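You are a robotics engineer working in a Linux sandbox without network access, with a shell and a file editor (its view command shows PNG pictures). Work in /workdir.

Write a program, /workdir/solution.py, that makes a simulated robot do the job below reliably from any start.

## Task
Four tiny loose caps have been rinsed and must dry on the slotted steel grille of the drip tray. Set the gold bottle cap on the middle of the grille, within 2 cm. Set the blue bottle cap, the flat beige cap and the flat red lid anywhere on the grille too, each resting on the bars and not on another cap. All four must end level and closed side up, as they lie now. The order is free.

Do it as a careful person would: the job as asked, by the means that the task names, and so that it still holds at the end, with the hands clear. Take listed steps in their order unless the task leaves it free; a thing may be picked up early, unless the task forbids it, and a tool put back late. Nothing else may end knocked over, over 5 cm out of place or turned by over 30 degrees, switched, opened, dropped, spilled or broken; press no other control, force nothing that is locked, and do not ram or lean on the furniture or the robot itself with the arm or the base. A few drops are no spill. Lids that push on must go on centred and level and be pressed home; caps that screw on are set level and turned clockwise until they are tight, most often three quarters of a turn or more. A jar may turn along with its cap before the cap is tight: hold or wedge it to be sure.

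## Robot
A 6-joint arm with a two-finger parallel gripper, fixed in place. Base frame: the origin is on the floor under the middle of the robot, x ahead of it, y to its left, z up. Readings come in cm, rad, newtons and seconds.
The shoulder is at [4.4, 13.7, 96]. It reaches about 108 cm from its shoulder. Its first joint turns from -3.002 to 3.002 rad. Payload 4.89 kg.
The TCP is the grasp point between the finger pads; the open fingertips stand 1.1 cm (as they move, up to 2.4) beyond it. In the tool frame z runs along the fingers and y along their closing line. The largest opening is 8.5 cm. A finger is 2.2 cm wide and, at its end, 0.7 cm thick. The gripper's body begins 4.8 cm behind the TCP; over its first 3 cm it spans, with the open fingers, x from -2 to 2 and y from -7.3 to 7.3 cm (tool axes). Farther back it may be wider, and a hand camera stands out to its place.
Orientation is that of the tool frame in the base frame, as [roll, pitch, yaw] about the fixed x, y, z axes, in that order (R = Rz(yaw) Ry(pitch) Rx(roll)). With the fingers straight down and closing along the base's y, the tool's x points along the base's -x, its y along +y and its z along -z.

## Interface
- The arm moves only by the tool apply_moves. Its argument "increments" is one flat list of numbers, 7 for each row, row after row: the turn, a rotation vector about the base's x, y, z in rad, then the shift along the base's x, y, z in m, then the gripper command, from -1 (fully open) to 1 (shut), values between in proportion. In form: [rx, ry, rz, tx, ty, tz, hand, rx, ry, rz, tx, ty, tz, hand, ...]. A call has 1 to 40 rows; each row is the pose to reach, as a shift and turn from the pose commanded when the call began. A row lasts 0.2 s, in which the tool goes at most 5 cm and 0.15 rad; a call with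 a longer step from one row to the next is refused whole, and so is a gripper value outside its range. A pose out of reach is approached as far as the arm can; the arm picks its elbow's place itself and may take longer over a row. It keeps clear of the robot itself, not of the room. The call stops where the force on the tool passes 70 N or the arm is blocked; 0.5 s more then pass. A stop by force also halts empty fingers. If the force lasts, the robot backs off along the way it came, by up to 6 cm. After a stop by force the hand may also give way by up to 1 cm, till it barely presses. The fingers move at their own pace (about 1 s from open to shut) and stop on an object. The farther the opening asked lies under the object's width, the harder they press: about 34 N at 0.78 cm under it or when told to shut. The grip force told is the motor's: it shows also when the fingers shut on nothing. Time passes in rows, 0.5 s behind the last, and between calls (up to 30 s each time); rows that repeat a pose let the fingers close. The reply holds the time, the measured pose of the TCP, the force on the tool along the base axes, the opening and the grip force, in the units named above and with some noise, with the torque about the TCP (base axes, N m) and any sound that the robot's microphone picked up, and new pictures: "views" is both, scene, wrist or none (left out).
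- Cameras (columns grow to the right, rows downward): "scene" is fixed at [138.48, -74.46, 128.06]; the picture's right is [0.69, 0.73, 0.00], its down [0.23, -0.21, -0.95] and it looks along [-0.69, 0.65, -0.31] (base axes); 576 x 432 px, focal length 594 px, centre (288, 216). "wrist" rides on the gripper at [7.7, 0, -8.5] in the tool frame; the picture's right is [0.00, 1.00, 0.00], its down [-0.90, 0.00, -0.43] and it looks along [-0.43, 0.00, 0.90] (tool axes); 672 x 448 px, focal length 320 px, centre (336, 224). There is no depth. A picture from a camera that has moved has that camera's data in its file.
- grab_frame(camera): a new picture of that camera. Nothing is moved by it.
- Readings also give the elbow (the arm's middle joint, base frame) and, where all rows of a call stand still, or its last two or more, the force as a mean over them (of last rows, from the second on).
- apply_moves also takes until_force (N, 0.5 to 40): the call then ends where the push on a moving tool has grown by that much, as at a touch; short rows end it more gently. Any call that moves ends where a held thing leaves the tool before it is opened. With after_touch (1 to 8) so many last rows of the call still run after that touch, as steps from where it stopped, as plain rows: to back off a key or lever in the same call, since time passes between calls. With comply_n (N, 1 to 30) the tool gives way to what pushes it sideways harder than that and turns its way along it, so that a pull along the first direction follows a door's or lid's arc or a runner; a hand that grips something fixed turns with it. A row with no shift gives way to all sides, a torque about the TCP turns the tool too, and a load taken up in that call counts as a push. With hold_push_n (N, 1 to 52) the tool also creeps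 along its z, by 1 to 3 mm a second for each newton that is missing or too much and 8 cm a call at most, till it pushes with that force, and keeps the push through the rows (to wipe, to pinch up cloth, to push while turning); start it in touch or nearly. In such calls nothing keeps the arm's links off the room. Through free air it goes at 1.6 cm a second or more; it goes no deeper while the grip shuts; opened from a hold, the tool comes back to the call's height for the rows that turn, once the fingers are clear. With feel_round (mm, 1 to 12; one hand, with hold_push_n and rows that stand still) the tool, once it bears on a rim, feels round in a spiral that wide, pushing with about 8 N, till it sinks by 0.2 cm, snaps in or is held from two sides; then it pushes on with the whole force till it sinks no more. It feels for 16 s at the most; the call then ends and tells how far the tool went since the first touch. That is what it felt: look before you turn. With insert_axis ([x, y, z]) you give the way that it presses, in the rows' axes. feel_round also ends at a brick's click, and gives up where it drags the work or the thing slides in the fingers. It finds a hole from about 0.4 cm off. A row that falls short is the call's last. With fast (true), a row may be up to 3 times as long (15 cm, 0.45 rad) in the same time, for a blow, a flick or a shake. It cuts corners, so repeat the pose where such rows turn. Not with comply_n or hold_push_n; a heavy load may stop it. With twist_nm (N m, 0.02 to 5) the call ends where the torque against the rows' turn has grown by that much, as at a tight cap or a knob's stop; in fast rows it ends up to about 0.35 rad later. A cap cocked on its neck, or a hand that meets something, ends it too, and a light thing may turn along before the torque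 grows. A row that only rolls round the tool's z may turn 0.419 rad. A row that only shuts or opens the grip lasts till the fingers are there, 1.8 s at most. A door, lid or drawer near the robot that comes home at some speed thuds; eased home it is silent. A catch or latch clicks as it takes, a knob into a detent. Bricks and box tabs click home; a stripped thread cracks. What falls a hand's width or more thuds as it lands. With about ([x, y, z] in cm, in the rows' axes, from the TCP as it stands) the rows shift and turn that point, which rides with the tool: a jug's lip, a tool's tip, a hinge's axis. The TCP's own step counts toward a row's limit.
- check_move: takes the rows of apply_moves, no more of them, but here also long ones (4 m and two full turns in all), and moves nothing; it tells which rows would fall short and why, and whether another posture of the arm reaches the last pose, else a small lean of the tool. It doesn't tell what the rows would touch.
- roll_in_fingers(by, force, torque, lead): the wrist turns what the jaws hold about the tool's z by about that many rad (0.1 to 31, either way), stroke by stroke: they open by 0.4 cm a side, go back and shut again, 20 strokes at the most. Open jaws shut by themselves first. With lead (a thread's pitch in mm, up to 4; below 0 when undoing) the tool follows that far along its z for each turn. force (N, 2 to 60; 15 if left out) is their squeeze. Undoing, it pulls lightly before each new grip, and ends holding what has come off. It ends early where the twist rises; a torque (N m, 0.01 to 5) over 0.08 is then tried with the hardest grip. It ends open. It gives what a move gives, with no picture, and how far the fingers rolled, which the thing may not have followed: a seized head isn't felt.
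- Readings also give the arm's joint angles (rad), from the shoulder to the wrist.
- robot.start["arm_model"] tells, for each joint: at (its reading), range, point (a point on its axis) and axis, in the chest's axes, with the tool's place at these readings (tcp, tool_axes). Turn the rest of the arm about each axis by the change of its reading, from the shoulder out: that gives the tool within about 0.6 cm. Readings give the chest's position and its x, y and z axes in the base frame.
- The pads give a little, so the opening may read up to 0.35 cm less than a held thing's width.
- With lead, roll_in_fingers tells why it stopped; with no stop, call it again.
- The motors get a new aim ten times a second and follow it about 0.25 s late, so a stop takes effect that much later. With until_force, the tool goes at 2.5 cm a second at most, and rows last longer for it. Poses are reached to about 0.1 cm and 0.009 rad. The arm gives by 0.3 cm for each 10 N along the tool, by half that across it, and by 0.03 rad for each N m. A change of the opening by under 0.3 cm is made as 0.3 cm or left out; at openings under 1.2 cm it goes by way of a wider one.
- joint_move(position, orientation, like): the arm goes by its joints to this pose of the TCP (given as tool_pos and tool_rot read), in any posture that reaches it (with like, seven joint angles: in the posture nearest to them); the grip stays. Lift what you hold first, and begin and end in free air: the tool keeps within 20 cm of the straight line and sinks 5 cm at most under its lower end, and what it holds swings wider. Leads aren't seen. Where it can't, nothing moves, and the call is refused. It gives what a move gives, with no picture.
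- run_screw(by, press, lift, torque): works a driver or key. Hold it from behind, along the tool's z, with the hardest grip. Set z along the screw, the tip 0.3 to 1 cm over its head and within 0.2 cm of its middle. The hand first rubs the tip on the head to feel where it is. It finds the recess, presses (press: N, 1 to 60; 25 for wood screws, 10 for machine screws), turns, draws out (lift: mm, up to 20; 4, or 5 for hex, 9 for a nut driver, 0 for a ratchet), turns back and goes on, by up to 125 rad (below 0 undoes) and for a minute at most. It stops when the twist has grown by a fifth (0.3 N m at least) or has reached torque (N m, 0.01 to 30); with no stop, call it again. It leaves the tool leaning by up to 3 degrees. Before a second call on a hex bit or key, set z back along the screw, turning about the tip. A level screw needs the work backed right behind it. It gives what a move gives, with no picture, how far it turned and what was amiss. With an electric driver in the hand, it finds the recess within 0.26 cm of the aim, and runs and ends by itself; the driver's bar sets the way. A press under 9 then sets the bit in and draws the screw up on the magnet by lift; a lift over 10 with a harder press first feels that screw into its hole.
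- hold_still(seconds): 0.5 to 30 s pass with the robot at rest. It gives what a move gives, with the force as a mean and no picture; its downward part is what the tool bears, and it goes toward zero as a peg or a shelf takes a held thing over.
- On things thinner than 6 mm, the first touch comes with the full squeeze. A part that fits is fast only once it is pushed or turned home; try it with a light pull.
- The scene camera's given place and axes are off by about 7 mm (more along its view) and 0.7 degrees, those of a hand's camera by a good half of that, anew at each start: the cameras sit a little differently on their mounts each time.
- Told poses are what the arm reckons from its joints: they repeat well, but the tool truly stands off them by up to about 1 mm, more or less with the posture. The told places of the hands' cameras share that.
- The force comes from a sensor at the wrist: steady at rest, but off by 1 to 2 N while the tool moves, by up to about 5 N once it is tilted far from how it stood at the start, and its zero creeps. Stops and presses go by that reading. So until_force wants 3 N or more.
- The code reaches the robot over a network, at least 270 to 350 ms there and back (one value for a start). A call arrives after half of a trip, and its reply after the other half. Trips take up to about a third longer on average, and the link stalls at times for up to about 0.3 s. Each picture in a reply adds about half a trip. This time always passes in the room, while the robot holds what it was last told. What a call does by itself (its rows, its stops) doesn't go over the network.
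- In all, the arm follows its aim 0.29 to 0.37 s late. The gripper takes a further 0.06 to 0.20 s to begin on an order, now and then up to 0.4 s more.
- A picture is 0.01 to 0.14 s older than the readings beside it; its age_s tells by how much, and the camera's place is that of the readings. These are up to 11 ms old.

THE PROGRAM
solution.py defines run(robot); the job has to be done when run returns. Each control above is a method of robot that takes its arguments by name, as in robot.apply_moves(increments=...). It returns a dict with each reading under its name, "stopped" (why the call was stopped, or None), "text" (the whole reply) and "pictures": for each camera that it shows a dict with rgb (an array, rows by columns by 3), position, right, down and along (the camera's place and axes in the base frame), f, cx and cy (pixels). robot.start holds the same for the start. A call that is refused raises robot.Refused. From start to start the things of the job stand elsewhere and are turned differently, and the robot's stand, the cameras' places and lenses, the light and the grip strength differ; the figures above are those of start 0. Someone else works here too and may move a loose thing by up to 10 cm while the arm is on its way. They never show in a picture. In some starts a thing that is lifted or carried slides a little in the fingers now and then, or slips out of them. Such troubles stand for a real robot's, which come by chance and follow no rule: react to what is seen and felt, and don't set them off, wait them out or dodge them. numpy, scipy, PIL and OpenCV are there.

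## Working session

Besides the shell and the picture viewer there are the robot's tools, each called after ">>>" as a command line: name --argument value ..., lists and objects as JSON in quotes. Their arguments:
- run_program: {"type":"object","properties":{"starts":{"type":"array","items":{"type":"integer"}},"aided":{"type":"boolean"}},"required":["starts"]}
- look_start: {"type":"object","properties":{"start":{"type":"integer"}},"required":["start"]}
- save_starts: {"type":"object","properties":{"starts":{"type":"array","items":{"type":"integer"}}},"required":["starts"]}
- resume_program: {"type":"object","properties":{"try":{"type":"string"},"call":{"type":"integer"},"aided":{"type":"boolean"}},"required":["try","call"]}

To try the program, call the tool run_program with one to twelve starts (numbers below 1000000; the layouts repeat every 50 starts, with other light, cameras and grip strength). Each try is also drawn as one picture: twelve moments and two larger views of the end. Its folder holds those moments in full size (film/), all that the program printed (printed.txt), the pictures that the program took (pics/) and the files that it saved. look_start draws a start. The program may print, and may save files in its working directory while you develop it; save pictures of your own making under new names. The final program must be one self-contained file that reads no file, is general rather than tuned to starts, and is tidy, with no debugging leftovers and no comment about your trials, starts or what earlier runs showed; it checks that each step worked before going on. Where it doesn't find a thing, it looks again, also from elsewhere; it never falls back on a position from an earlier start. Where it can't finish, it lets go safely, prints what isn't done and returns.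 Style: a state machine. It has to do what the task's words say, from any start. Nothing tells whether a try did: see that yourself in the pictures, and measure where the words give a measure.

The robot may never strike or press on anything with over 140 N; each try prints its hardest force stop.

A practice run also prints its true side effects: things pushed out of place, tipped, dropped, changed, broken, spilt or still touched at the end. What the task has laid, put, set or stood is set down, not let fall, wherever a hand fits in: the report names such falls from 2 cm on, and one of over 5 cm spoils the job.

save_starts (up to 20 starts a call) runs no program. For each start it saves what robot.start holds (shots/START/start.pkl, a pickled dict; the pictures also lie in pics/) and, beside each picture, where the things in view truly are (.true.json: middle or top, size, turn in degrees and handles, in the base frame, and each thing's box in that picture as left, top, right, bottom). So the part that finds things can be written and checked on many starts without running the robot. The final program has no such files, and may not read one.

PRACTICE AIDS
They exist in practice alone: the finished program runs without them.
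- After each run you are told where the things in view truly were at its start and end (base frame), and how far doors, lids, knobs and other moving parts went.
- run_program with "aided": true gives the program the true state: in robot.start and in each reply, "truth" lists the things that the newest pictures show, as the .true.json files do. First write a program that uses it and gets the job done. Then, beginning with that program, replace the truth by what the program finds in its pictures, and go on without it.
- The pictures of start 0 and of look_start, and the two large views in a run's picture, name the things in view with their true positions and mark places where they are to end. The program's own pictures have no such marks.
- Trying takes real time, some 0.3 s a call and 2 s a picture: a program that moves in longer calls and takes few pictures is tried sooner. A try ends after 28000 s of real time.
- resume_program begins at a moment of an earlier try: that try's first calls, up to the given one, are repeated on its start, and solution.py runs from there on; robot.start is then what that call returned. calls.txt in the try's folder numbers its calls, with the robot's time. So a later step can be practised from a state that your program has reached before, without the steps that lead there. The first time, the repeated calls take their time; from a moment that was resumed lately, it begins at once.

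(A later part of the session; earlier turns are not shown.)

```bash
cd /workdir; cat build.sh; wc -l parts/*.py; cat parts/1_head.py parts/2_see.py
```

```text
cat parts/[0-9]_*.py > sol.py
cat sol.py dev.py $1 > solution.py
  101 parts/1_head.py
  336 parts/2_see.py
  317 parts/3_move.py
  269 parts/4_task.py
 1023 total
"""Set four bottle caps, closed side up, on the grille of the drip tray.

Lengths are in cm and angles in rad, in the robot's base frame. The hand's attitude is
given by its heading (the way its camera side faces) and its tilt (how far the fingers
lean forward from straight down).
"""
import itertools
from dataclasses import dataclass, replace

import cv2
import numpy as np
from scipy import ndimage
from scipy.optimize import least_squares, minimize
from scipy.spatial.transform import Rotation

deg = np.radians
UP = np.array([0.0, 0.0, 1.0])

CAP_SIZES = {"gold": (1.65, 2.2), "blue": (1.62, 2.0), "red": (2.22, 1.4), "beige": (1.87, 1.3)}
TRAY_HALF = np.array([15.5, 8.3])
TRAY_HEIGHT = 3.7
FULL_OPENING = 8.5


def ramp(value, low, high):
    return np.clip((value - low) / (high - low), 0.0, 1.0)


def direction(angle):
    return np.stack([np.cos(angle), np.sin(angle), np.zeros_like(angle)], axis=-1)


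def distance(a, b):
    return np.linalg.norm(np.asarray(a)[..., :2] - np.asarray(b)[..., :2], axis=-1)


def at_height(points, z):
    points = np.asarray(points, float)
    return np.concatenate([points[..., :2], np.full_like(points[..., :1], z)], axis=-1)


# ---------------------------------------------------------------------- things

@dataclass
class Cap:
    name: str
    foot: np.ndarray            # the point of the surface under its middle
    axis: float = None          # heading of its axis if it lies on its side
    score: float = 0.0          # how well its outline matches the pictures

    @property
    def radius(self):
        return CAP_SIZES[self.name][0]

    @property
    def height(self):
        """How tall it is as it lies."""
        return CAP_SIZES[self.name][1] if self.axis is None else 2 * self.radius

    @property
    def middle(self):
        return self.foot + UP * self.height / 2

    def hull(self):
        """Points on its two rims."""
        radius, length = CAP_SIZES[self.name]
        ring = radius * direction(np.linspace(0, 2 * np.pi, 32, endpoint=False))
        points = np.vstack([ring + UP * length / 2, ring - UP * length / 2])
        if self.axis is not None:
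            points = Rotation.from_euler("yz", [np.pi / 2, self.axis]).apply(points)
        return self.middle + points


@dataclass
class Tray:
    foot: np.ndarray
    yaw: float
    score: float = 0.0

    @property
    def top(self):
        return self.foot[2] + TRAY_HEIGHT

    @property
    def axes(self):
        return direction(self.yaw + np.array([0.0, np.pi / 2]))

    def point(self, along_across):
        """The point of the grille at these offsets from its middle."""
        return at_height(self.foot + np.asarray(along_across) @ self.axes, self.top)

    def inset(self, points):
        """How far inside the rim the points lie; below zero outside it."""
        local = (np.asarray(points)[..., :2] - self.foot[:2]) @ self.axes[:, :2].T
        return (TRAY_HALF - np.abs(local)).min(axis=-1)

    def hull(self):
        corners = self.point(TRAY_HALF * [[1, 1], [1, -1], [-1, -1], [-1, 1]])
        return np.vstack([corners, corners - UP * TRAY_HEIGHT])


# ---------------------------------------------------------------------- seeing

class View:
    """A wrist picture and the pose of the camera that took it."""

    def __init__(self, reply):
        picture = reply["pictures"]["wrist"]
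        self.rgb = np.ascontiguousarray(picture["rgb"], np.uint8)
        self.grey = cv2.cvtColor(self.rgb, cv2.COLOR_RGB2GRAY)
        self.focal = picture["f"]
        self.centre = np.array([picture["cx"], picture["cy"]]) - 0.25
        self.told_place = np.array(picture["position"], float)
        self.told_axes = np.array([picture["right"], picture["down"], picture["along"]]).T
        self.place, self.axes = self.told_place, self.told_axes
        self.opening = reply["gripper_width"]
        self.maps = {}

    def remount(self, mount):
        """Correct the told pose by a shift and a turn in the camera's own axes."""
        self.place = self.told_place + self.told_axes @ mount[:3]
        self.axes = self.told_axes @ Rotation.from_rotvec(mount[3:6]).as_matrix()

    def project(self, points):
        local = (points - self.place) @ self.axes
        return self.centre + self.focal * local[..., :2] / np.maximum(local[..., 2:], 1e-3)

    def rays(self, pixels):
        return np.c_[(pixels - self.centre) / self.focal, np.ones(len(pixels))] @ self.axes.T

    def cast(self, points, z):
        """Where the sight lines through the points meet the level z."""
        rays = points - self.place
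        return self.place + rays * (z - self.place[2]) / np.minimum(rays[..., 2:], -1e-3)

    def sample(self, image, points):
        """The image's values at a 2-D array of points, and which of them are in sight."""
        pixels = np.clip(self.project(points), -1e4, 1e4).astype(np.float32)
        across, below = np.moveaxis((pixels - self.centre) / self.focal, -1, 0)
        rows, columns = self.grey.shape
        inside = ((pixels >= 0) & (pixels <= [columns - 1, rows - 1])).all(axis=-1)
        beside = np.abs(across) - self.opening / 26
        by_finger = (beside > 0) & (below > 0.09 + 0.008 * self.opening + 0.6 * np.maximum(beside - 0.1, 0))
        values = cv2.remap(image, pixels, None, cv2.INTER_LINEAR)
        return values, inside & ~by_finger & (below < 0.62)

    def chroma(self):
        logs = np.log(cv2.GaussianBlur(self.rgb.astype(np.float32), (0, 0), 0.7) + 10)
        return logs[..., :2] - logs[..., 1:]

    def classify(self, cast, brightness):
        """Rate each pixel, from 0 to 1, for each thing's colour, relative to the worktop's."""
        redder, yellower = np.moveaxis(self.chroma() - cast.astype(np.float32), -1, 0)
        value = self.rgb.max(axis=-1).astype(np.float32)
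        self.maps = {
            "yellow": ramp(yellower - 0.6 * redder, 0.07, 0.14) * ramp(redder, -0.25, -0.15)
            * ramp(value / float(brightness), 0.15, 0.3),
            "red": ramp(redder - np.maximum(yellower, 0), 0.08, 0.2),
            "blue": ramp(-yellower + np.minimum(redder - yellower + 0.1, 0), 0.12, 0.22),
        }
        for rating in self.maps.values():       # blur tints the dark pixels beside a bright colour
            rating *= ramp(value / (cv2.dilate(value * rating, np.ones((5, 5))) + 1), 0.25, 0.5)
        glare = ramp(self.rgb.min(axis=-1).astype(np.float32) / value.max(), 0.8, 0.9)
        self.maps["yellow"] = np.maximum(self.maps["yellow"], 0.5 * glare)
        self.maps["tray"] = ramp(self.grey.astype(np.float32) / float(brightness), 0.6, 0.35)


COLOURS = {"gold": "yellow", "beige": "yellow", "red": "red", "blue": "blue"}
TALL = 25.0
GRID_STEP = 0.25
GRID = np.stack(np.meshgrid(np.arange(30, 130, GRID_STEP), np.arange(-66, 60, GRID_STEP),
                            indexing="ij"), axis=-1)


def calibrate(views):
    """Find the camera's mounting error and the worktop's height from the stone's speckles."""
    sift = cv2.SIFT_create(1500)
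    features = [sift.detectAndCompute(view.grey, None) for view in views]
    pairs = []
    for (a, (keys_a, marks_a)), (b, (keys_b, marks_b)) in itertools.combinations(zip(views, features), 2):
        if min(len(keys_a), len(keys_b)) < 8:
            continue
        matches = [best for best, second in cv2.BFMatcher().knnMatch(marks_a, marks_b, k=2)
                   if best.distance < 0.7 * second.distance]
        if len(matches) < 8:
            continue
        pixels_a = np.array([keys_a[match.queryIdx].pt for match in matches])
        pixels_b = np.array([keys_b[match.trainIdx].pt for match in matches])
        start_a, start_b = a.cast(a.place + a.rays(pixels_a), 0), b.cast(b.place + b.rays(pixels_b), 0)
        gap = (start_a - start_b)[:, :2]
        closing = ((a.place - start_a) / a.place[2] - (b.place - start_b) / b.place[2])[:, :2]
        z = -(gap * closing).sum(axis=1) / np.maximum((closing ** 2).sum(axis=1), 1e-9)
        sound = ((np.linalg.norm(gap + closing * z[:, None], axis=1) < 2.5)
                 & (z < a.place[2] - 15) & (z > a.place[2] - 70) & (distance(pixels_a, pixels_b) > 5))
        pairs.append((a, b, pixels_a[sound], pixels_b[sound], z[sound]))
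    if sum(len(pair[-1]) for pair in pairs) < 100:
        return None
    level = np.median(np.concatenate([pair[-1] for pair in pairs]))
    pairs = [(a, b, in_a[abs(z - level) < 5], in_b[abs(z - level) < 5]) for a, b, in_a, in_b, z in pairs]

    def errors(guess):
        for view in views:
            view.remount(guess)
        misses = [(b.project(a.cast(a.place + a.rays(in_a), guess[6])) - in_b).ravel()
                  for a, b, in_a, in_b in pairs]
        return np.concatenate(misses + [guess[:3] / 0.5, guess[3:6] / 0.01])

    guess = np.r_[np.zeros(6), level]
    for tolerance in (3.0, 0.5):
        guess = least_squares(errors, guess, loss="cauchy", f_scale=tolerance,
                              x_scale=[1, 1, 1, 0.02, 0.02, 0.02, 1]).x
    return guess[:6], guess[6]


def bare_worktop(views, level):
    """For each view, the grid cells where its speckles agree with another view's."""
    def smooth(image):
        return cv2.blur(image, (7, 7))

    textures = []
    for view in views:
        image, seen = view.sample(view.grey.astype(np.float32), at_height(GRID, level))
        texture = cv2.GaussianBlur(image, (0, 0), 0.7) - cv2.GaussianBlur(image, (0, 0), 2.5)
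        weak, strong = np.moveaxis(np.sort(cv2.cornerEigenValsAndVecs(texture, 9, 3)[..., :2]), -1, 0)
        textures.append((texture, np.sqrt(smooth(texture ** 2) + 4.0), seen & (weak > 0.12 * strong)))
    bare = np.zeros((len(views),) + GRID.shape[:2], bool)
    for i, j in itertools.combinations(range(len(views)), 2):
        (a, size_a, seen_a), (b, size_b, seen_b) = textures[i], textures[j]
        agree = (smooth(a * b) > 0.7 * size_a * size_b) & seen_a & seen_b
        bare[[i, j]] |= ndimage.binary_opening(agree, iterations=4)
    return bare


def worktop_colour(views, bare, level):
    """The worktop's colour cast and brightness, against which all colours are judged."""
    points = at_height(GRID, level)
    cast = np.concatenate([view.sample(view.chroma(), points)[0][cells] for view, cells in zip(views, bare)])
    light = np.concatenate([view.sample(view.grey, points)[0][cells] for view, cells in zip(views, bare)])
    return np.median(cast, axis=0), np.median(light)


def outline_score(views, colour, hull, band):
    """How much more of the colour lies just inside a convex thing's outline than just outside."""
    level = hull[:, 2].max()
    offsets = band * np.array([0.15, 0.4, 0.7, 1.0])
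    total, count = 0.0, 0
    for view in views:
        corners = cv2.convexHull(view.cast(hull, level)[:, :2].astype(np.float32))[:, 0].astype(float)
        edges = np.roll(corners, -1, axis=0) - corners
        lengths = np.linalg.norm(edges, axis=1) + 1e-9
        ends = np.cumsum(lengths)
        stations = (np.arange(96) + 0.5) / 96 * ends[-1]
        edge = np.searchsorted(ends, stations)
        along = edges[edge] / lengths[edge, None]
        border = corners[edge] + along * (stations - ends[edge] + lengths[edge])[:, None]
        outward = along[:, ::-1] * [1, -1]
        points = border[:, None] + outward[:, None] * np.r_[-offsets, offsets][:, None]
        values, seen = view.sample(view.maps[colour], at_height(points, level))
        values = values[seen.all(axis=1)]
        total += (values[:, :4] - values[:, 4:]).sum() / 4
        count += len(values)
    return total / max(count, 48)


def maximise(score, start, steps):
    simplex = np.vstack([start, start + np.diag(steps)])
    result = minimize(lambda guess: -score(guess), start, method="Nelder-Mead",
                      options={"initial_simplex": simplex, "xatol": 0.01, "fatol": 1e-3, "maxfev": 120})
    return result.x, -result.fun


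def top_view(views, colour, level):
    """The colour's mean rating over all views, laid out on the grid at this level."""
    samples = [view.sample(view.maps[colour], at_height(GRID, level)) for view in views]
    count = sum(seen.astype(np.float32) for _, seen in samples)
    return sum(values * seen for values, seen in samples) / np.maximum(count, 1), count


def fit_tray(views, tray):
    def moved(guess):
        return Tray(np.r_[guess[:2], tray.foot[2]], guess[2] / 10)

    guess = np.r_[tray.foot[:2], tray.yaw * 10]
    for band in (3.0, 1.0):
        guess, score = maximise(lambda g: outline_score(views, "tray", moved(g).hull(), band),
                                guess, [band / 3] * 3)
    return replace(moved(guess), score=score)


def find_tray(views, bare, level):
    """The tray: a dark rectangle of its size with bare worktop round it."""
    dark, _ = top_view(views, "tray", level + TRAY_HEIGHT)
    evidence = cv2.resize(np.float32(dark + 0.5 - bare.any(axis=0)), None, fx=0.25, fy=0.25,
                          interpolation=cv2.INTER_AREA)
    offsets = np.stack(np.meshgrid(np.arange(-22, 23), np.arange(-22, 23), indexing="ij"), axis=-1)
    guesses = []
    for yaw in deg(np.arange(0, 180, 5)):
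        inset = Tray(np.zeros(3), yaw).inset(offsets)
        inside, around = inset > 0, (inset < -1) & (inset > -4)
        match = cv2.filter2D(evidence, -1, inside / inside.sum() - 0.5 * around / around.sum())
        cell = np.unravel_index(match.argmax(), match.shape)
        guesses.append((match.max(), Tray(at_height(GRID[4 * cell[0] + 2, 4 * cell[1] + 2], level), yaw)))
    tray = fit_tray(views, max(guesses, key=lambda guess: guess[0])[1])
    return tray if tray.score > 0.3 else None


def tray_shift(view, tray):
    """The least move of the tray that explains one close picture of it."""
    along, across = (np.arange(-half - 11, half + 11, GRID_STEP) for half in TRAY_HALF)
    points = tray.point(np.stack(np.meshgrid(along, across, indexing="ij"), axis=-1))
    stone = 1 - np.max(list(view.maps.values()), axis=0)
    evidence, seen = view.sample(np.float32(view.maps["tray"] - stone), points)
    size = np.round(2 * TRAY_HALF / GRID_STEP).astype(int)
    area = ndimage.uniform_filter(evidence * seen, size, mode="constant") * 4 * TRAY_HALF.prod()
    merit = area - 2.0 * distance(points, tray.foot)
    return points[np.unravel_index(merit.argmax(), merit.shape)] - tray.point([0, 0])


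def fit_cap(views, cap):
    def moved(guess):
        return replace(cap, foot=np.r_[guess[:2], cap.foot[2]], axis=None if cap.axis is None else guess[2])

    guess = cap.foot[:2] if cap.axis is None else np.r_[cap.foot[:2], cap.axis]
    for band in (1.2, 0.45):
        guess, score = maximise(lambda g: outline_score(views, COLOURS[cap.name], moved(g).hull(), band),
                                guess, [band / 3] * len(guess))
    return replace(moved(guess), score=score)


def fit_posture(views, name, foot):
    """The cap at about this place, lying flat or on its side as its outline shows."""
    flat = fit_cap(views, Cap(name, foot))
    trials = [Cap(name, flat.foot, axis) for axis in deg(np.arange(0, 180, 30))]
    rolled = fit_cap(views, max(trials, key=lambda cap: outline_score(views, COLOURS[name], cap.hull(), 1.0)))
    return rolled if rolled.score > flat.score + 0.02 else flat


def colour_spots(views, colour, tray, clutter):
    """The likeliest places, on the worktop or the grille, of a low thing of this colour."""
    on_tray = tray.inset(GRID) > 0
    low = on_tray | (look_up(clutter, GRID, TALL) < 11)
    match = np.zeros(GRID.shape[:2])
    for floor, cells in ((tray.foot[2], ~on_tray), (tray.top, on_tray)):
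        rating, count = top_view(views, colour, floor + 1.5)
        core, around = (cv2.GaussianBlur(rating, (0, 0), size / GRID_STEP) for size in (0.8, 3.0))
        match += (core - around) * (cells & low & (count >= 2))
    peaks = np.argwhere((match == ndimage.maximum_filter(match, 11)) & (match > 0.2))
    peaks = sorted(map(tuple, peaks), key=lambda cell: -match[cell])[:6]
    return [at_height(GRID[cell], tray.top if on_tray[cell] else tray.foot[2]) for cell in peaks]


def find_caps(views, tray, clutter):
    """The caps that the views show, by name. Gold and beige are told apart by their shapes."""
    spots = {colour: colour_spots(views, colour, tray, clutter) for colour in set(COLOURS.values())}
    fits = [fit_posture(views, name, foot) for name in CAP_SIZES for foot in spots[COLOURS[name]]]
    caps = {}
    for cap in sorted(fits, key=lambda cap: -cap.score):
        low = tray.inset(cap.foot) > 0 or look_up(clutter, cap.foot, TALL) < cap.height + 6.5
        alone = all(distance(cap.foot, other.foot) > 1.2 for other in caps.values())
        if cap.name not in caps and cap.score > 0.42 and low and alone:
            caps[cap.name] = cap
    return caps


def roughness(view, cap):
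    """How unevenly a flat-lying cap's upper face is shaded: a closed top is even, a hollow is not."""
    x, y = np.meshgrid(*[np.linspace(-0.75, 0.75, 25)] * 2)
    points = cap.foot + np.stack([x * cap.radius, y * cap.radius, np.full_like(x, cap.height)], axis=-1)
    values, seen = view.sample(cv2.GaussianBlur(view.rgb.astype(np.float32), (0, 0), 1.5), points)
    face = np.hypot(x, y) <= 0.75
    if not seen[face].all():
        return None
    shades, plane = np.log(values[face].mean(axis=-1) + 30), np.c_[x[face], y[face], np.ones(face.sum())]
    return np.std(shades - plane @ np.linalg.lstsq(plane, shades, rcond=None)[0])


def look_up(table, points, outside):
    """The table's values at the points; it covers the grid's area in cells of any size."""
    size = GRID_STEP * len(GRID) / len(table)
    cells = np.floor((points[..., :2] - GRID[0, 0] + GRID_STEP / 2) / size).astype(int)
    inside = ((cells >= 0) & (cells < table.shape)).all(axis=-1)
    cells = np.clip(cells, 0, np.array(table.shape) - 1)
    return np.where(inside, table[cells[..., 0], cells[..., 1]], outside)


def carve(views, bare, level):
    """For each cm of the worktop, the lowest height at which a sight line passes to bare stone."""
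    cells = (GRID[1::4, 1::4] + GRID[2::4, 2::4]) / 2
    heights = np.full(cells.shape[:2], TALL)
    for rise in np.arange(TALL - 1, -1, -1):
        for view, clear in zip(views, bare):
            heights[look_up(clear, view.cast(at_height(cells, level + rise), level), False)] = rise
    return heights


class Scene:
    """The tray, the caps and the height of everything else, as one survey shows them."""

    def __init__(self, views, bare, tray):
        self.tray, self.level = tray, tray.foot[2]
        self.caps = find_caps(views, tray, carve(views, bare, self.level))
        cells = GRID[2::4, 2::4]
        room = ndimage.distance_transform_edt(bare.any(axis=0))[2::4, 2::4] * GRID_STEP
        self.open_places = at_height(cells[::3, ::3][room[::3, ::3] > 5], self.level)

        clear = bare.astype(np.uint8)
        for view, mask in zip(views, clear):
            for cap in self.caps.values():
                if view.sample(view.grey, cap.middle[None, None])[1].all():
                    shadow = (view.cast(cap.hull(), self.level)[:, 1::-1] - GRID[0, 0, ::-1]) / GRID_STEP
                    outline = cv2.convexHull(np.round(shadow).astype(np.int32))
                    cv2.fillConvexPoly(mask, outline, 1)
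                    cv2.polylines(mask, [outline], True, 1, round(3 / GRID_STEP))
        heights = carve(views, clear.astype(bool), self.level)
        worktop = np.zeros(heights.shape, np.uint8)
        cv2.fillConvexPoly(worktop, cv2.convexHull(np.argwhere(room > 1)[:, ::-1].astype(np.int32)), 1)
        heights[(worktop == 0) & (cells[..., 0] < 65)] = 0
        inset = tray.inset(cells)
        heights[(inset > -1.5) | ((inset > -5) & (heights <= TRAY_HEIGHT + 1))] = 0
        heights = ndimage.grey_opening(heights, size=2)
        self.clutter = ndimage.grey_dilation(1.25 * heights, size=3)

    def move_tray(self, shift):
        for thing in [self.tray] + [cap for cap in self.caps.values() if cap.foot[2] > self.level + 1]:
            thing.foot = thing.foot + shift

    def surface(self, points, margin, without, berth=0.0):
        """The height of whatever stands within the margin of each point, but for one cap."""
        z = self.level + look_up(self.clutter, points, 0.0)
        z = np.where(self.tray.inset(points) > -margin - berth, np.maximum(z, self.tray.top), z)
        for cap in self.caps.values():
            if cap.name != without:
                near = distance(points, cap.foot) < cap.radius + margin
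                z = np.where(near, np.maximum(z, cap.foot[2] + cap.height), z)
        return z
```

```bash
cd /workdir; cat parts/3_move.py
```

```text
# ---------------------------------------------------------------------- the arm
# A pose is [x, y, z, heading, tilt] of the tool centre point.

FIRST_AXIS = np.array([6.0, 0.0, 0.0])      # from the chest
SIDE_OFFSET, WRIST_LINK, TOOL_LENGTH, LONGEST_SPAN = 13.4, 10.0, 24.2, 80.6
FINGER_HALF_WIDTH = 1.1
FAST_STEP, TURN_STEP = 4.5, 0.13            # the most that the hand goes in one row


class Trouble(Exception):
    """A step did not work; the program lets go, backs off and looks again."""


def attitude(pose):
    """The tool's axes, as columns, for one pose or an array of them."""
    ahead, tilt = direction(pose[..., 3]), pose[..., 4, None]
    return np.stack([np.cos(tilt) * ahead + np.sin(tilt) * UP, np.cross(ahead, UP),
                     np.sin(tilt) * ahead - np.cos(tilt) * UP], axis=-1)


def to_room(pose, points):
    """Points of the tool frame in the base frame."""
    return pose[..., None, :3] + points @ np.swapaxes(attitude(pose), -1, -2)


def shifted(pose, shift):
    return pose + np.r_[shift, 0.0, 0.0]


def withdrawn(pose, rise):
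    """The pose drawn up by this much, and a little back along the hand's lean."""
    return shifted(pose, rise * (UP - 0.5 * np.sin(pose[4]) * direction(pose[3])))


def in_steps(start, goal, step):
    """The poses, one for each row, that lead straight to the goal."""
    change = goal - start
    count = max(np.linalg.norm(change[:3]) / step, np.linalg.norm(change[3:]) / TURN_STEP, 1)
    return np.linspace(start, goal, int(np.ceil(count)) + 1)[1:]


def fingertip(opening):
    """How far the fingertips stand beyond the tool centre point."""
    return np.interp(opening, [0, 3.44, 4.7, 5.92, 7.2, 8.5], [2.39, 2.32, 2.16, 1.92, 1.57, 1.09])


def hand_points(*openings):
    """Points on the fingers at these openings and on the hand and camera, in the tool frame."""
    sections = ((0, 1.1, 0.8), (1.5, 1.1, 1.1), (2.6, 1.1, 1.9), (3.7, 1.3, 2.7), (5, 2, 3.3), (8, 2, 3.3))
    points = [(x * half, side * (opening / 2 + y * thick), fingertip(opening) - back)
              for opening in openings for back, half, thick in sections
              for x in (-1, 0, 1) for y in (0, 1) for side in (-1, 1)]
    ring = direction(deg(np.arange(0, 360, 45)))
    points += [p for z, radius in ((-7, 4), (-11, 4.5), (-16, 4.5), (-21, 5), (-26, 6.5))
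               for p in radius * ring + z * UP]
    points += itertools.product((5.5, 10), (-2.3, 2.3), (-10.8, -6.2))
    points += itertools.product((-6.3,), (-2.5, 2.5), (-14, -10))
    return np.array(points, float)


class Arm:
    def __init__(self, robot):
        self.robot, self.reply = robot, robot.start
        self.base = np.array(robot.start["chest position"]) + FIRST_AXIS
        self.opening = FULL_OPENING

    @property
    def axes(self):
        return Rotation.from_euler("xyz", self.reply["tool_rot"]).as_matrix()

    @property
    def pose(self):
        """The measured pose, with the heading unwound as the last joint has it."""
        axes, joints = self.axes, self.reply["joint angles"]
        rough = np.pi + joints[0] - joints[-1]
        heading = rough + (np.arctan2(axes[0, 1], -axes[1, 1]) - rough + np.pi) % (2 * np.pi) - np.pi
        return np.r_[self.reply["tool_pos"], heading, np.arctan2(axes[2, 0], -axes[2, 2])]

    def bearing(self, point):
        """The heading that points from the robot at this point."""
        return np.arctan2(point[1] - self.base[1], point[0] - self.base[0])

    def reaches(self, poses):
        poses = np.atleast_2d(poses)
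        along = attitude(poses)[..., 2]
        wrist = poses[:, :3] - TOOL_LENGTH * along - self.base
        swing = np.arctan2(wrist[:, 1], wrist[:, 0]) - np.arcsin(
            SIDE_OFFSET / np.maximum(distance(wrist, [0, 0]), SIDE_OFFSET))
        side = direction(swing + np.pi / 2)
        link = np.cross(along, side)
        link /= np.linalg.norm(link, axis=-1, keepdims=True)
        return (np.linalg.norm(wrist - WRIST_LINK * link - SIDE_OFFSET * side, axis=-1) < LONGEST_SPAN).all()

    def follow(self, waypoints, step=FAST_STEP, rest=0, **options):
        """Go through the poses, `step` cm a row at most; tells whether the move was stopped."""
        poses = [self.pose]
        for goal in np.atleast_2d(waypoints):
            poses += list(in_steps(poses[-1], goal, step))
        poses = np.array(poses[1:] + poses[-1:] * rest)
        for part in np.array_split(poses, (len(poses) + 39) // 40):
            turns = Rotation.from_matrix(attitude(part) @ self.axes.T).as_rotvec()
            grip = np.full(len(part), 1 - 2 * self.opening / FULL_OPENING)
            rows = np.c_[turns, (part[:, :3] - self.pose[:3]) / 100, grip]
            self.reply = self.robot.apply_moves(increments=rows.ravel().tolist(), **options)
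            if self.reply["stopped"] or np.linalg.norm(self.pose[:3] - part[-1, :3]) > 1.0:
                return True
        return False

    def go(self, waypoints, **options):
        if self.follow(waypoints, **options):
            raise Trouble(f"a move ended early ({self.reply['stopped'] or 'it fell short'})")

    def glide(self, goal, **options):
        """Go to a pose high in free air, drawing in wherever the straight way is out of reach."""
        poses = []
        for pose in in_steps(self.pose, goal, FAST_STEP):
            while not self.reaches(pose) and distance(pose, self.base) > 45:
                pose = shifted(pose, -direction(self.bearing(pose)))
            poses.append(pose)
        self.go(poses, **options)

    def grip(self, opening):
        self.opening = min(opening, FULL_OPENING)
        row = [0.0] * 6 + [1 - 2 * self.opening / FULL_OPENING]
        self.reply = self.robot.apply_moves(increments=row * 4)


# ---------------------------------------------------------------------- planning

FINGER_GAP = 0.4                            # between the lowest fingertip corner and the surface
TRAVEL_GAP, TRAY_BERTH = 1.5, 4.0           # kept above things, and round the tray, on the way
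OPEN_BY, SQUEEZE_BY, RELEASE_BY = 2.0, 0.6, 1.2
TURN_FROM, TURN_TO = deg(-35), deg(55)      # the tilts between which a cap gets a quarter turn
SWINGS = deg(np.arange(8, 340, 10))         # headings, from the bearing, that the last joint allows

# A grip is the hand's tilt and its lead: how far its lowest corner stays short of the cap's middle.
USUAL_GRIPS = [(deg(20), 0.4), (deg(25), 0.32), (deg(30), 0.24), (deg(35), 0.16), (deg(40), 0.08),
               (deg(45), 0.0), (deg(50), 0.0), (deg(10), 0.75), (0.0, 1.1)]
WALL_GRIPS = [(deg(20), 1.1), (deg(30), 0.9), (deg(40), 0.7), (0.0, 1.6), (deg(-20), -1.1), (deg(-30), -0.9)]
STEEPEST_GRIP = max(USUAL_GRIPS)
UPRIGHT, INVERTED, PLACED = "closed side up", "open side up", "set on the grille"


@dataclass
class Transfer:
    """One pick and set-down."""
    cap: Cap
    pick: np.ndarray
    place: np.ndarray
    outcome: str = None         # how the cap will lie, if that is known
    corrections: int = 0        # of the place, on the way

    @property
    def held(self):
        """The cap's rims in the tool frame."""
        return (self.cap.hull() - self.pick[:3]) @ attitude(self.pick)

    @property
    def widths(self):
        """The least and the most that the fingers may measure across the cap."""
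        radius, length = CAP_SIZES[self.cap.name]
        askew = self.cap.axis is not None and abs(np.sin(self.pick[3] - self.cap.axis)) > 0.05
        return (length, np.hypot(2 * radius, length)) if askew else (2 * radius, 2 * radius)


def grasp_pose(cap, heading, tilt, lead):
    """The pose round the cap whose lowest finger corner is just off the surface."""
    corner = [-FINGER_HALF_WIDTH if tilt >= 0 else FINGER_HALF_WIDTH, 0.0, fingertip(2 * cap.radius)]
    pose = np.r_[cap.foot + FINGER_GAP * UP - lead * direction(heading), heading, tilt]
    return shifted(pose, -attitude(pose) @ corner)


class Planner:
    def __init__(self, arm, scene):
        self.arm, self.scene = arm, scene

    def shortfall(self, poses, points, margin, without, berth=0.0):
        """How far each pose would have to rise for these tool points to clear everything."""
        points = to_room(np.asarray(poses), points)
        return (self.scene.surface(points, margin, without, berth) - points[..., 2]).max(axis=-1)

    def fits(self, pose, cap, opened_by):
        """Whether the hand can stand here round the cap, and come and go."""
        poses = [withdrawn(pose, rise) for rise in (0, 2, 5, 9)] + [shifted(pose, 2.5 * UP)]
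        points = hand_points(2 * cap.radius, 2 * cap.radius + opened_by)
        return self.arm.reaches(poses) and self.shortfall(poses, points, 0.45, cap.name).max() < 0.01

    def route(self, start, end, points, without=None):
        """Waypoints from above one pose to above another, as low and as straight as is safe."""
        side = np.cross(end[:3] - start[:3], UP) / max(distance(start, end), 1.0)
        routes = []
        for share, aside in [(0.5, 0)] + list(itertools.product((0.3, 0.5, 0.7, 0.85), (-4, 4, -8, 8, -14, 14))):
            via = shifted(start + share * (end - start), aside * side)
            poses = np.vstack([np.linspace(a, b, 2 + int(max(distance(a, b) / 1.8, np.abs(b - a)[3:].max() / 0.1)))
                               for a, b in ((start, via), (via, end))])
            poses = np.delete(poses, np.flatnonzero(~np.diff(poses, axis=0).any(axis=1)), axis=0)
            needed = poses[:, 2] + self.shortfall(poses, points, 1.0, without, TRAY_BERTH) + TRAVEL_GAP
            apart = np.abs(np.subtract.outer(*[np.arange(len(poses))] * 2))
            raised = np.maximum(poses[:, 2], (needed - 1.8 * np.maximum(apart - 0.6, 0)).max(axis=1))
            cost = len(poses) + 0.5 * (raised - poses[:, 2]).sum() + 0.3 * abs(aside)
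            poses[:, 2] = raised
            if self.arm.reaches(poses):
                routes.append((cost, poses))
        return min(routes, key=lambda route: route[0])[1] if routes else None

    def carry_route(self, start, end, held, name):
        """The cap is kept low all the way, so that it can't fall far."""
        low = min(start[2], end[2])
        points = np.vstack([hand_points(np.ptp(held[:, 1])), held[::2]])
        return self.route(*(np.r_[pose[:2], low, pose[3:]] for pose in (start, end)), points, name)

    def headings(self, cap):
        """The headings from which the cap can be taken, the handiest first."""
        bearing = self.arm.bearing(cap.foot)
        if cap.axis is not None:
            swings = np.sort((cap.axis + deg([0, 180]) - bearing) % (2 * np.pi))
        else:
            swings = np.r_[SWINGS, (self.scene.tray.yaw + deg([0, 90, 180, 270]) - bearing) % (2 * np.pi)]
        return bearing + swings[swings <= SWINGS[-1]]

    def first_grasp(self, cap, headings, grip, opened_by):
        poses = (grasp_pose(cap, heading, *grip) for heading in headings)
        return next((pose for pose in poses if self.fits(pose, cap, opened_by)), None)

    def transfer(self, cap, goals, outcome):
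        """A way to carry the cap, as it lies, to where one of the goals lies."""
        for grips, count in ((USUAL_GRIPS, 3), (USUAL_GRIPS, None), (WALL_GRIPS, None)):
            picks = [self.first_grasp(cap, self.headings(cap)[:count], grip, OPEN_BY) for grip in grips]
            for goal, (grip, pick) in itertools.product(goals, zip(grips, picks)):
                if pick is None:
                    continue
                place = self.first_grasp(goal, self.headings(goal)[:count], grip, RELEASE_BY)
                transfer = Transfer(cap, pick, place, outcome)
                if place is not None and self.carry_route(pick, place, transfer.held, cap.name) is not None:
                    return transfer
        return None

    def quarter_turn(self, cap):
        """A way to tip the cap by a quarter turn where it lies."""
        if cap.foot[2] > self.scene.level + 1:
            return None
        across = self.arm.bearing(cap.foot) + np.pi / 2
        radius, length = CAP_SIZES[cap.name]
        height_after = 2 * radius if cap.axis is None else length
        lead = height_after / 2 - FINGER_GAP - 2 * FINGER_HALF_WIDTH * np.sin(TURN_TO)
        for heading in sorted(self.headings(cap), key=lambda heading: abs(heading - across)):
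            if abs(heading - across) > deg(35):
                break
            pick = grasp_pose(cap, heading, TURN_FROM, lead)
            place = np.r_[cap.foot + UP * height_after / 2, heading, TURN_TO]
            place = shifted(place, -attitude(place) @ attitude(pick).T @ (cap.middle - pick[:3]))
            if self.fits(pick, cap, OPEN_BY) and self.fits(place, cap, RELEASE_BY):
                return Transfer(cap, pick, place)
        return None

    def to_open_place(self, cap, outcome):
        """A way to move the cap to a bare place nearby with room to work on it."""
        def roomy(goal):
            steep = grasp_pose(goal, self.headings(goal)[0], *STEEPEST_GRIP)
            return self.quarter_turn(goal) and self.fits(steep, goal, OPEN_BY)

        goals = (replace(cap, foot=foot, axis=None if cap.axis is None else self.arm.bearing(foot) + np.pi / 2)
                 for foot in sorted(self.scene.open_places, key=lambda foot: distance(foot, cap.foot))
                 if distance(foot, cap.foot) > 2)
        return self.transfer(cap, list(itertools.islice(filter(roomy, goals), 8)), outcome)

    def out_of_corner(self, cap):
        """A way to move a cap that lies on its side where it can only be taken askew."""
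        transfer = self.to_open_place(replace(cap, axis=None), None)
        return transfer and replace(transfer, cap=cap)

    def viewpoints(self, cap):
        """Two clear poses, if there are any, that show the cap's upper face at a slant."""
        bearing, points, found = self.arm.bearing(cap.foot), hand_points(FULL_OPENING), {}
        for rise, (back, aside), tilt in itertools.product((8, 12, 16), ((9, -6), (9, 6), (13, 0)),
                                                           deg(np.arange(25, 51, 5))):
            place = cap.foot - back * direction(bearing) + aside * direction(bearing + np.pi / 2) + rise * UP
            pose = np.r_[place, bearing + SWINGS[0], tilt]
            if aside not in found and self.arm.reaches([pose, withdrawn(pose, 6)]) \
                    and self.shortfall([pose], points, 1.0, None)[0] < -1.5:
                found[aside] = pose
        return list(found.values())[:2]

    def grille_places(self, cap, count):
        """Well-spaced places for `count` more caps round the middle, the farthest first."""
        tray = self.scene.tray
        taken = [tray.point([0, 0])] + [other.foot for other in self.scene.caps.values() if other is not cap]
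        places = []
        for offset in itertools.product(np.linspace(-11, 11, 13), (-4, 0, 4)):
            goal = replace(cap, foot=tray.point(offset))
            room = distance(taken, goal.foot).min()
            tilts = (grip[0] for grip in USUAL_GRIPS
                     if self.first_grasp(goal, self.headings(goal)[:3], grip, RELEASE_BY) is not None)
            tilt = next(tilts, None) if room > 5.2 else None
            if tilt is not None:
                places.append((goal.foot, room, tilt + 3 * max(tilt - deg(35), 0) + 0.1 * (offset[1] != 0)))

        def merit(choice):
            gaps = [distance(a[0], b[0]) for a, b in itertools.combinations(choice, 2)]
            return min(gaps + [room for _, room, _ in choice] + [7.0]) - sum(cost for *_, cost in choice)

        best = max(itertools.combinations(places, min(count, len(places))), key=merit)
        farthest_first = sorted(best, key=lambda place: -distance(place[0], self.arm.base))
        return [foot for foot, *_ in farthest_first + places]

    def to_grille(self, cap, count):
        """A way to put the cap on the grille, or first to where it can be taken more steeply."""
        feet = [self.scene.tray.point([0, 0])] if cap.name == "gold" else self.grille_places(cap, count)
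        others = [other for other in self.scene.caps.values() if other is not cap]
        goals = [replace(cap, foot=foot) for foot in feet[:6]
                 if all(distance(foot, other.foot) > cap.radius + other.radius + 0.5 for other in others)]
        transfer = self.transfer(cap, goals, PLACED)
        if goals and not transfer and self.first_grasp(cap, self.headings(cap), STEEPEST_GRIP, OPEN_BY) is None:
            return self.to_open_place(cap, UPRIGHT)
        return transfer
```

```bash
cd /workdir; cat parts/4_task.py
```

```text
# ---------------------------------------------------------------------- the job

LOOK_HEIGHT = 28.0              # above the shoulder
# Lookouts as (x, y, swing from the bearing, tilt), the angles in degrees.
TURNING_LOOKOUTS = [(62, -5, 175, 0), (70, -5, 95, 15)]
LOOKOUTS = [(84, 6, 5, 40), (84, -20, 12, 40), (64, -30, 20, 32), (48, -28, 25, 27), (48, -6, 10, 27),
            (48, 16, 3, 27), (64, 18, 3, 32), (64, -6, 8, 32)]
OUTER_LOOKOUTS = [(74, 22, 8, 25), (52, 28, 8, 20), (46, -6, 8, 15), (52, -42, 8, 20), (76, -36, 8, 25),
                  (76, -8, 60, 25)]
MIDDLE_TOLERANCE = 1.2
HOLLOW = 0.035                  # roughness from which a cap is taken to lie open side up
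MAX_SURVEYS = 40
MAX_SETBACKS = 9                # with one cap
MAX_CORRECTIONS = 4


class Job:
    """The state machine: each state is a method that returns the next one."""

    def __init__(self, robot):
        self.arm = Arm(robot)
        self.mount = self.level = self.colour = self.scene = self.planner = None
        self.records = {}       # for each cap, where it last lay and how
        self.setbacks = dict.fromkeys(CAP_SIZES, 0)
        self.surveys = 0
        self.cap = self.transfer = self.viewpoints = None

    def run(self):
        state = self.survey
        while state:
            try:
                state = state()
            except (Trouble, self.arm.robot.Refused) as trouble:
                print(f"Trouble in {state.__name__}: {trouble}.")
                if self.cap:
                    self.setbacks[self.cap.name] += 1
                if state == self.retreat:
                    state = self.give_up
                elif state in (self.lift, self.carry, self.check_place) and self.holding():
                    state = self.put_back
                else:
                    state = self.retreat

    # ------------------------------------------------------------------ helpers

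    def view(self):
        """The last reply's picture, ready for use."""
        view = View(self.arm.reply)
        view.remount(self.mount)
        view.classify(*self.colour)
        return view

    def lookout(self, x, y, swing, tilt):
        return np.array([x, y, self.arm.base[2] + LOOK_HEIGHT, self.arm.bearing([x, y]) + deg(swing), deg(tilt)])

    def look_from(self, lookouts):
        views = []
        for lookout in lookouts:
            self.arm.glide(self.lookout(*lookout), rest=3, views="wrist")
            views.append(View(self.arm.reply))
        return views

    def travel(self, pose, **options):
        """Take the empty hand to this pose, or as near above it as things allow."""
        route = self.planner.route(self.arm.pose, pose, hand_points(self.arm.opening, FULL_OPENING))
        if route is None:
            raise Trouble("no clear way for the hand")
        self.arm.go(np.vstack([route[:1], route[1:-1:2], route[-1:]]), **options)

    def lie(self, cap):
        """How the cap lies, if that is known: it has not moved since it was noted."""
        foot, how = self.records.get(cap.name, (cap.foot, None))
        return how if cap.axis is None and distance(foot, cap.foot) < 1.5 else None

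    def in_place(self, cap):
        tray = self.scene.tray
        if cap.name == "gold":
            return self.lie(cap) == PLACED and distance(cap.foot, tray.foot) < MIDDLE_TOLERANCE
        return self.lie(cap) == PLACED and tray.inset(cap.foot) > cap.radius + 1.0

    def undone(self):
        caps = self.scene.caps if self.scene else {}
        return [name for name in CAP_SIZES if name not in caps or not self.in_place(caps[name])]

    def holding(self):
        least, most = self.transfer.widths
        return least - 0.3 < self.arm.reply["gripper_width"] < most + 0.3

    def check_hold(self):
        if not self.holding():
            raise Trouble(f"the {self.cap.name} cap is not in the fingers")

    def feel_down(self):
        """Lower the hand slowly, by the tray's height and a little more at most, till it touches."""
        return self.arm.follow(shifted(self.arm.pose, -(TRAY_HEIGHT + 2.0) * UP), step=0.15, until_force=3)

    # ------------------------------------------------------------------ states

    def survey(self):
        """Look over the worktop, and from more places if something is missing."""
        if self.surveys == MAX_SURVEYS:
            return self.give_up
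        self.surveys += 1
        self.arm.opening, self.cap = FULL_OPENING, None
        first, views, self.scene = self.mount is None, [], None
        for lookouts in (TURNING_LOOKOUTS * first + LOOKOUTS, OUTER_LOOKOUTS):
            views += self.look_from(lookouts)
            if self.mount is None:
                self.mount, self.level = calibrate(views) or (None, None)
            if self.mount is None:
                continue
            for view in views:
                view.remount(self.mount)
            bare = bare_worktop(views, self.level)
            self.colour = worktop_colour(views, bare, self.level)
            for view in views:
                view.classify(*self.colour)
            tray = find_tray(views, bare, self.level)
            self.scene = Scene(views, bare, tray) if tray else None
            if self.scene and len(self.scene.caps) == len(CAP_SIZES):
                break
        if not self.scene:
            print("The drip tray is not to be seen.")
            return self.give_up
        if first:
            self.records = {name: (cap.foot, UPRIGHT) for name, cap in self.scene.caps.items()}
        self.planner = Planner(self.arm, self.scene)
        return self.choose

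    def choose(self):
        """Decide on the next thing to do, for the first cap that is not yet in its place."""
        undone = self.undone()
        if not undone:
            return self.finish
        for name in sorted(undone, key=lambda name: self.setbacks[name] // 3):
            cap = self.cap = self.scene.caps.get(name)
            if cap is None or self.setbacks[name] >= MAX_SETBACKS:
                continue
            lie = self.lie(cap)
            if cap.axis is not None or lie == INVERTED:
                self.transfer = (self.planner.quarter_turn(cap) or self.planner.to_open_place(cap, lie)
                                 or self.planner.out_of_corner(cap))
            elif lie:
                self.transfer = self.planner.to_grille(cap, len(set(undone) - {"gold"}))
            else:
                self.transfer, self.viewpoints = None, self.planner.viewpoints(cap)
                if self.viewpoints:
                    return self.examine
            if self.transfer:
                return self.approach
        return self.give_up

    def examine(self):
        """Look closely at a cap that has moved, to see which way up it lies."""
        name, views = self.cap.name, []
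        for pose in self.viewpoints:
            self.travel(pose, rest=3, views="wrist")
            views.append(self.view())
        cap = fit_posture(views, name, self.cap.foot)
        marks = [mark for mark in (roughness(view, cap) for view in views) if mark is not None]
        if cap.score < 0.4 or not marks:
            raise Trouble(f"the {name} cap is no longer where it was")
        self.scene.caps[name] = cap
        _, before = self.records.get(name, (None, None))
        if cap.axis is None:
            self.records[name] = cap.foot, INVERTED if min(marks) > HOLLOW else PLACED if before == PLACED else UPRIGHT
        return self.choose

    def approach(self):
        """Come down over the cap in two stages, correcting the aim from a picture at each."""
        transfer, cap, views = self.transfer, self.transfer.cap, []
        self.arm.opening = 2 * cap.radius + OPEN_BY
        for rise in (9, 4):
            self.travel(withdrawn(transfer.pick, rise), rest=3, views="wrist")
            views.append(self.view())
            seen = fit_cap(views, transfer.cap)
            if min(outline_score([view], COLOURS[cap.name], seen.hull(), 0.45) for view in views) < 0.3 \
                    or distance(seen.foot, cap.foot) > 0.8:
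                raise Trouble(f"the {cap.name} cap is no longer where it was")
            transfer.pick = shifted(transfer.pick, seen.foot - transfer.cap.foot)
            transfer.cap = replace(cap, foot=seen.foot)
        return self.grasp

    def grasp(self):
        transfer, arm = self.transfer, self.arm
        if arm.follow([withdrawn(transfer.pick, 2), transfer.pick], step=0.5, until_force=6, views="wrist"):
            if arm.pose[2] > transfer.pick[2] + 0.5:
                raise Trouble("the fingers met something on the way down")
            arm.go(shifted(arm.pose, FINGER_GAP * UP), views="wrist")
        if outline_score([self.view()], COLOURS[transfer.cap.name], transfer.cap.hull(), 0.45) < 0.25:
            raise Trouble(f"the {transfer.cap.name} cap is not between the fingers")
        arm.grip(transfer.widths[0] - SQUEEZE_BY)
        self.records.pop(transfer.cap.name, None)
        self.check_hold()
        return self.lift

    def lift(self):
        self.arm.go(shifted(self.arm.pose, TRAVEL_GAP * UP), step=0.8)
        self.check_hold()
        return self.carry

    def carry(self):
        """Take the cap to just above its place; the move ends by itself if the cap is lost."""
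        transfer = self.transfer
        route = self.planner.carry_route(self.arm.pose, transfer.place, transfer.held, transfer.cap.name)
        if route is None:
            raise Trouble("no clear way for the cap")
        self.arm.go(route, step=2.8, rest=2, views="wrist")
        self.check_hold()
        return self.check_place if transfer.outcome == PLACED else self.set_down

    def check_place(self):
        """See that the grille is still under the cap; if it has moved, follow it as far as the arm can."""
        shift = tray_shift(self.view(), self.scene.tray)
        if np.linalg.norm(shift) < 1.5 or self.transfer.corrections == MAX_CORRECTIONS:
            return self.set_down
        print(f"The tray has moved by {np.linalg.norm(shift):.0f} cm.")
        self.scene.move_tray(shift)
        places = (shifted(self.transfer.place, share * shift) for share in np.linspace(1, 0.2, 5))
        self.transfer.place = next((place for place in places if self.arm.reaches(shifted(place, 4 * UP))),
                                   self.transfer.place)
        self.transfer.corrections += 1
        return self.carry

    def set_down(self):
        """Lower the cap till it touches; if something is in its place, take it back."""
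        transfer, arm = self.transfer, self.arm
        touched = (arm.follow(shifted(transfer.place, 0.6 * UP), step=0.25, until_force=4)
                   or arm.follow(shifted(transfer.place, -0.7 * UP), step=0.08, until_force=3)
                   or self.feel_down())
        self.check_hold()
        too_high = arm.pose[2] - transfer.place[2]
        if too_high > 0.9 and transfer.outcome == PLACED:
            print(f"Something is in the way of the {transfer.cap.name} cap; it is taken back.")
            self.setbacks[transfer.cap.name] += 1
            transfer.place, transfer.outcome = transfer.pick, None
            return self.lift
        if not touched or abs(too_high) > 0.9:
            raise Trouble(f"the {transfer.cap.name} cap did not touch down where it should")
        self.records[transfer.cap.name] = to_room(arm.pose, transfer.held).mean(axis=0), transfer.outcome
        return self.retreat

    def put_back(self):
        """Set down a cap that can't be carried on, right where the hand is."""
        self.feel_down()
        return self.retreat

    def retreat(self):
        """Open the fingers and take the hand up, clear of everything."""
        arm = self.arm
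        if self.cap and arm.opening < 2 * self.cap.radius:
            arm.grip(2 * self.cap.radius + RELEASE_BY)
        pose = arm.pose
        rise = arm.base[2] + LOOK_HEIGHT - pose[2]
        if rise > 9:
            arm.follow(withdrawn(pose, 3), step=1.0)
            arm.follow(withdrawn(pose, 9), step=3.0)
        arm.glide(withdrawn(pose, rise))
        return self.survey

    def finish(self):
        print("All four caps lie closed side up on the grille, the gold one in the middle.")

    def give_up(self):
        print("Not done: " + ", ".join(f"the {name} cap" for name in self.undone()) + ".")


def run(robot):
    Job(robot).run()
```

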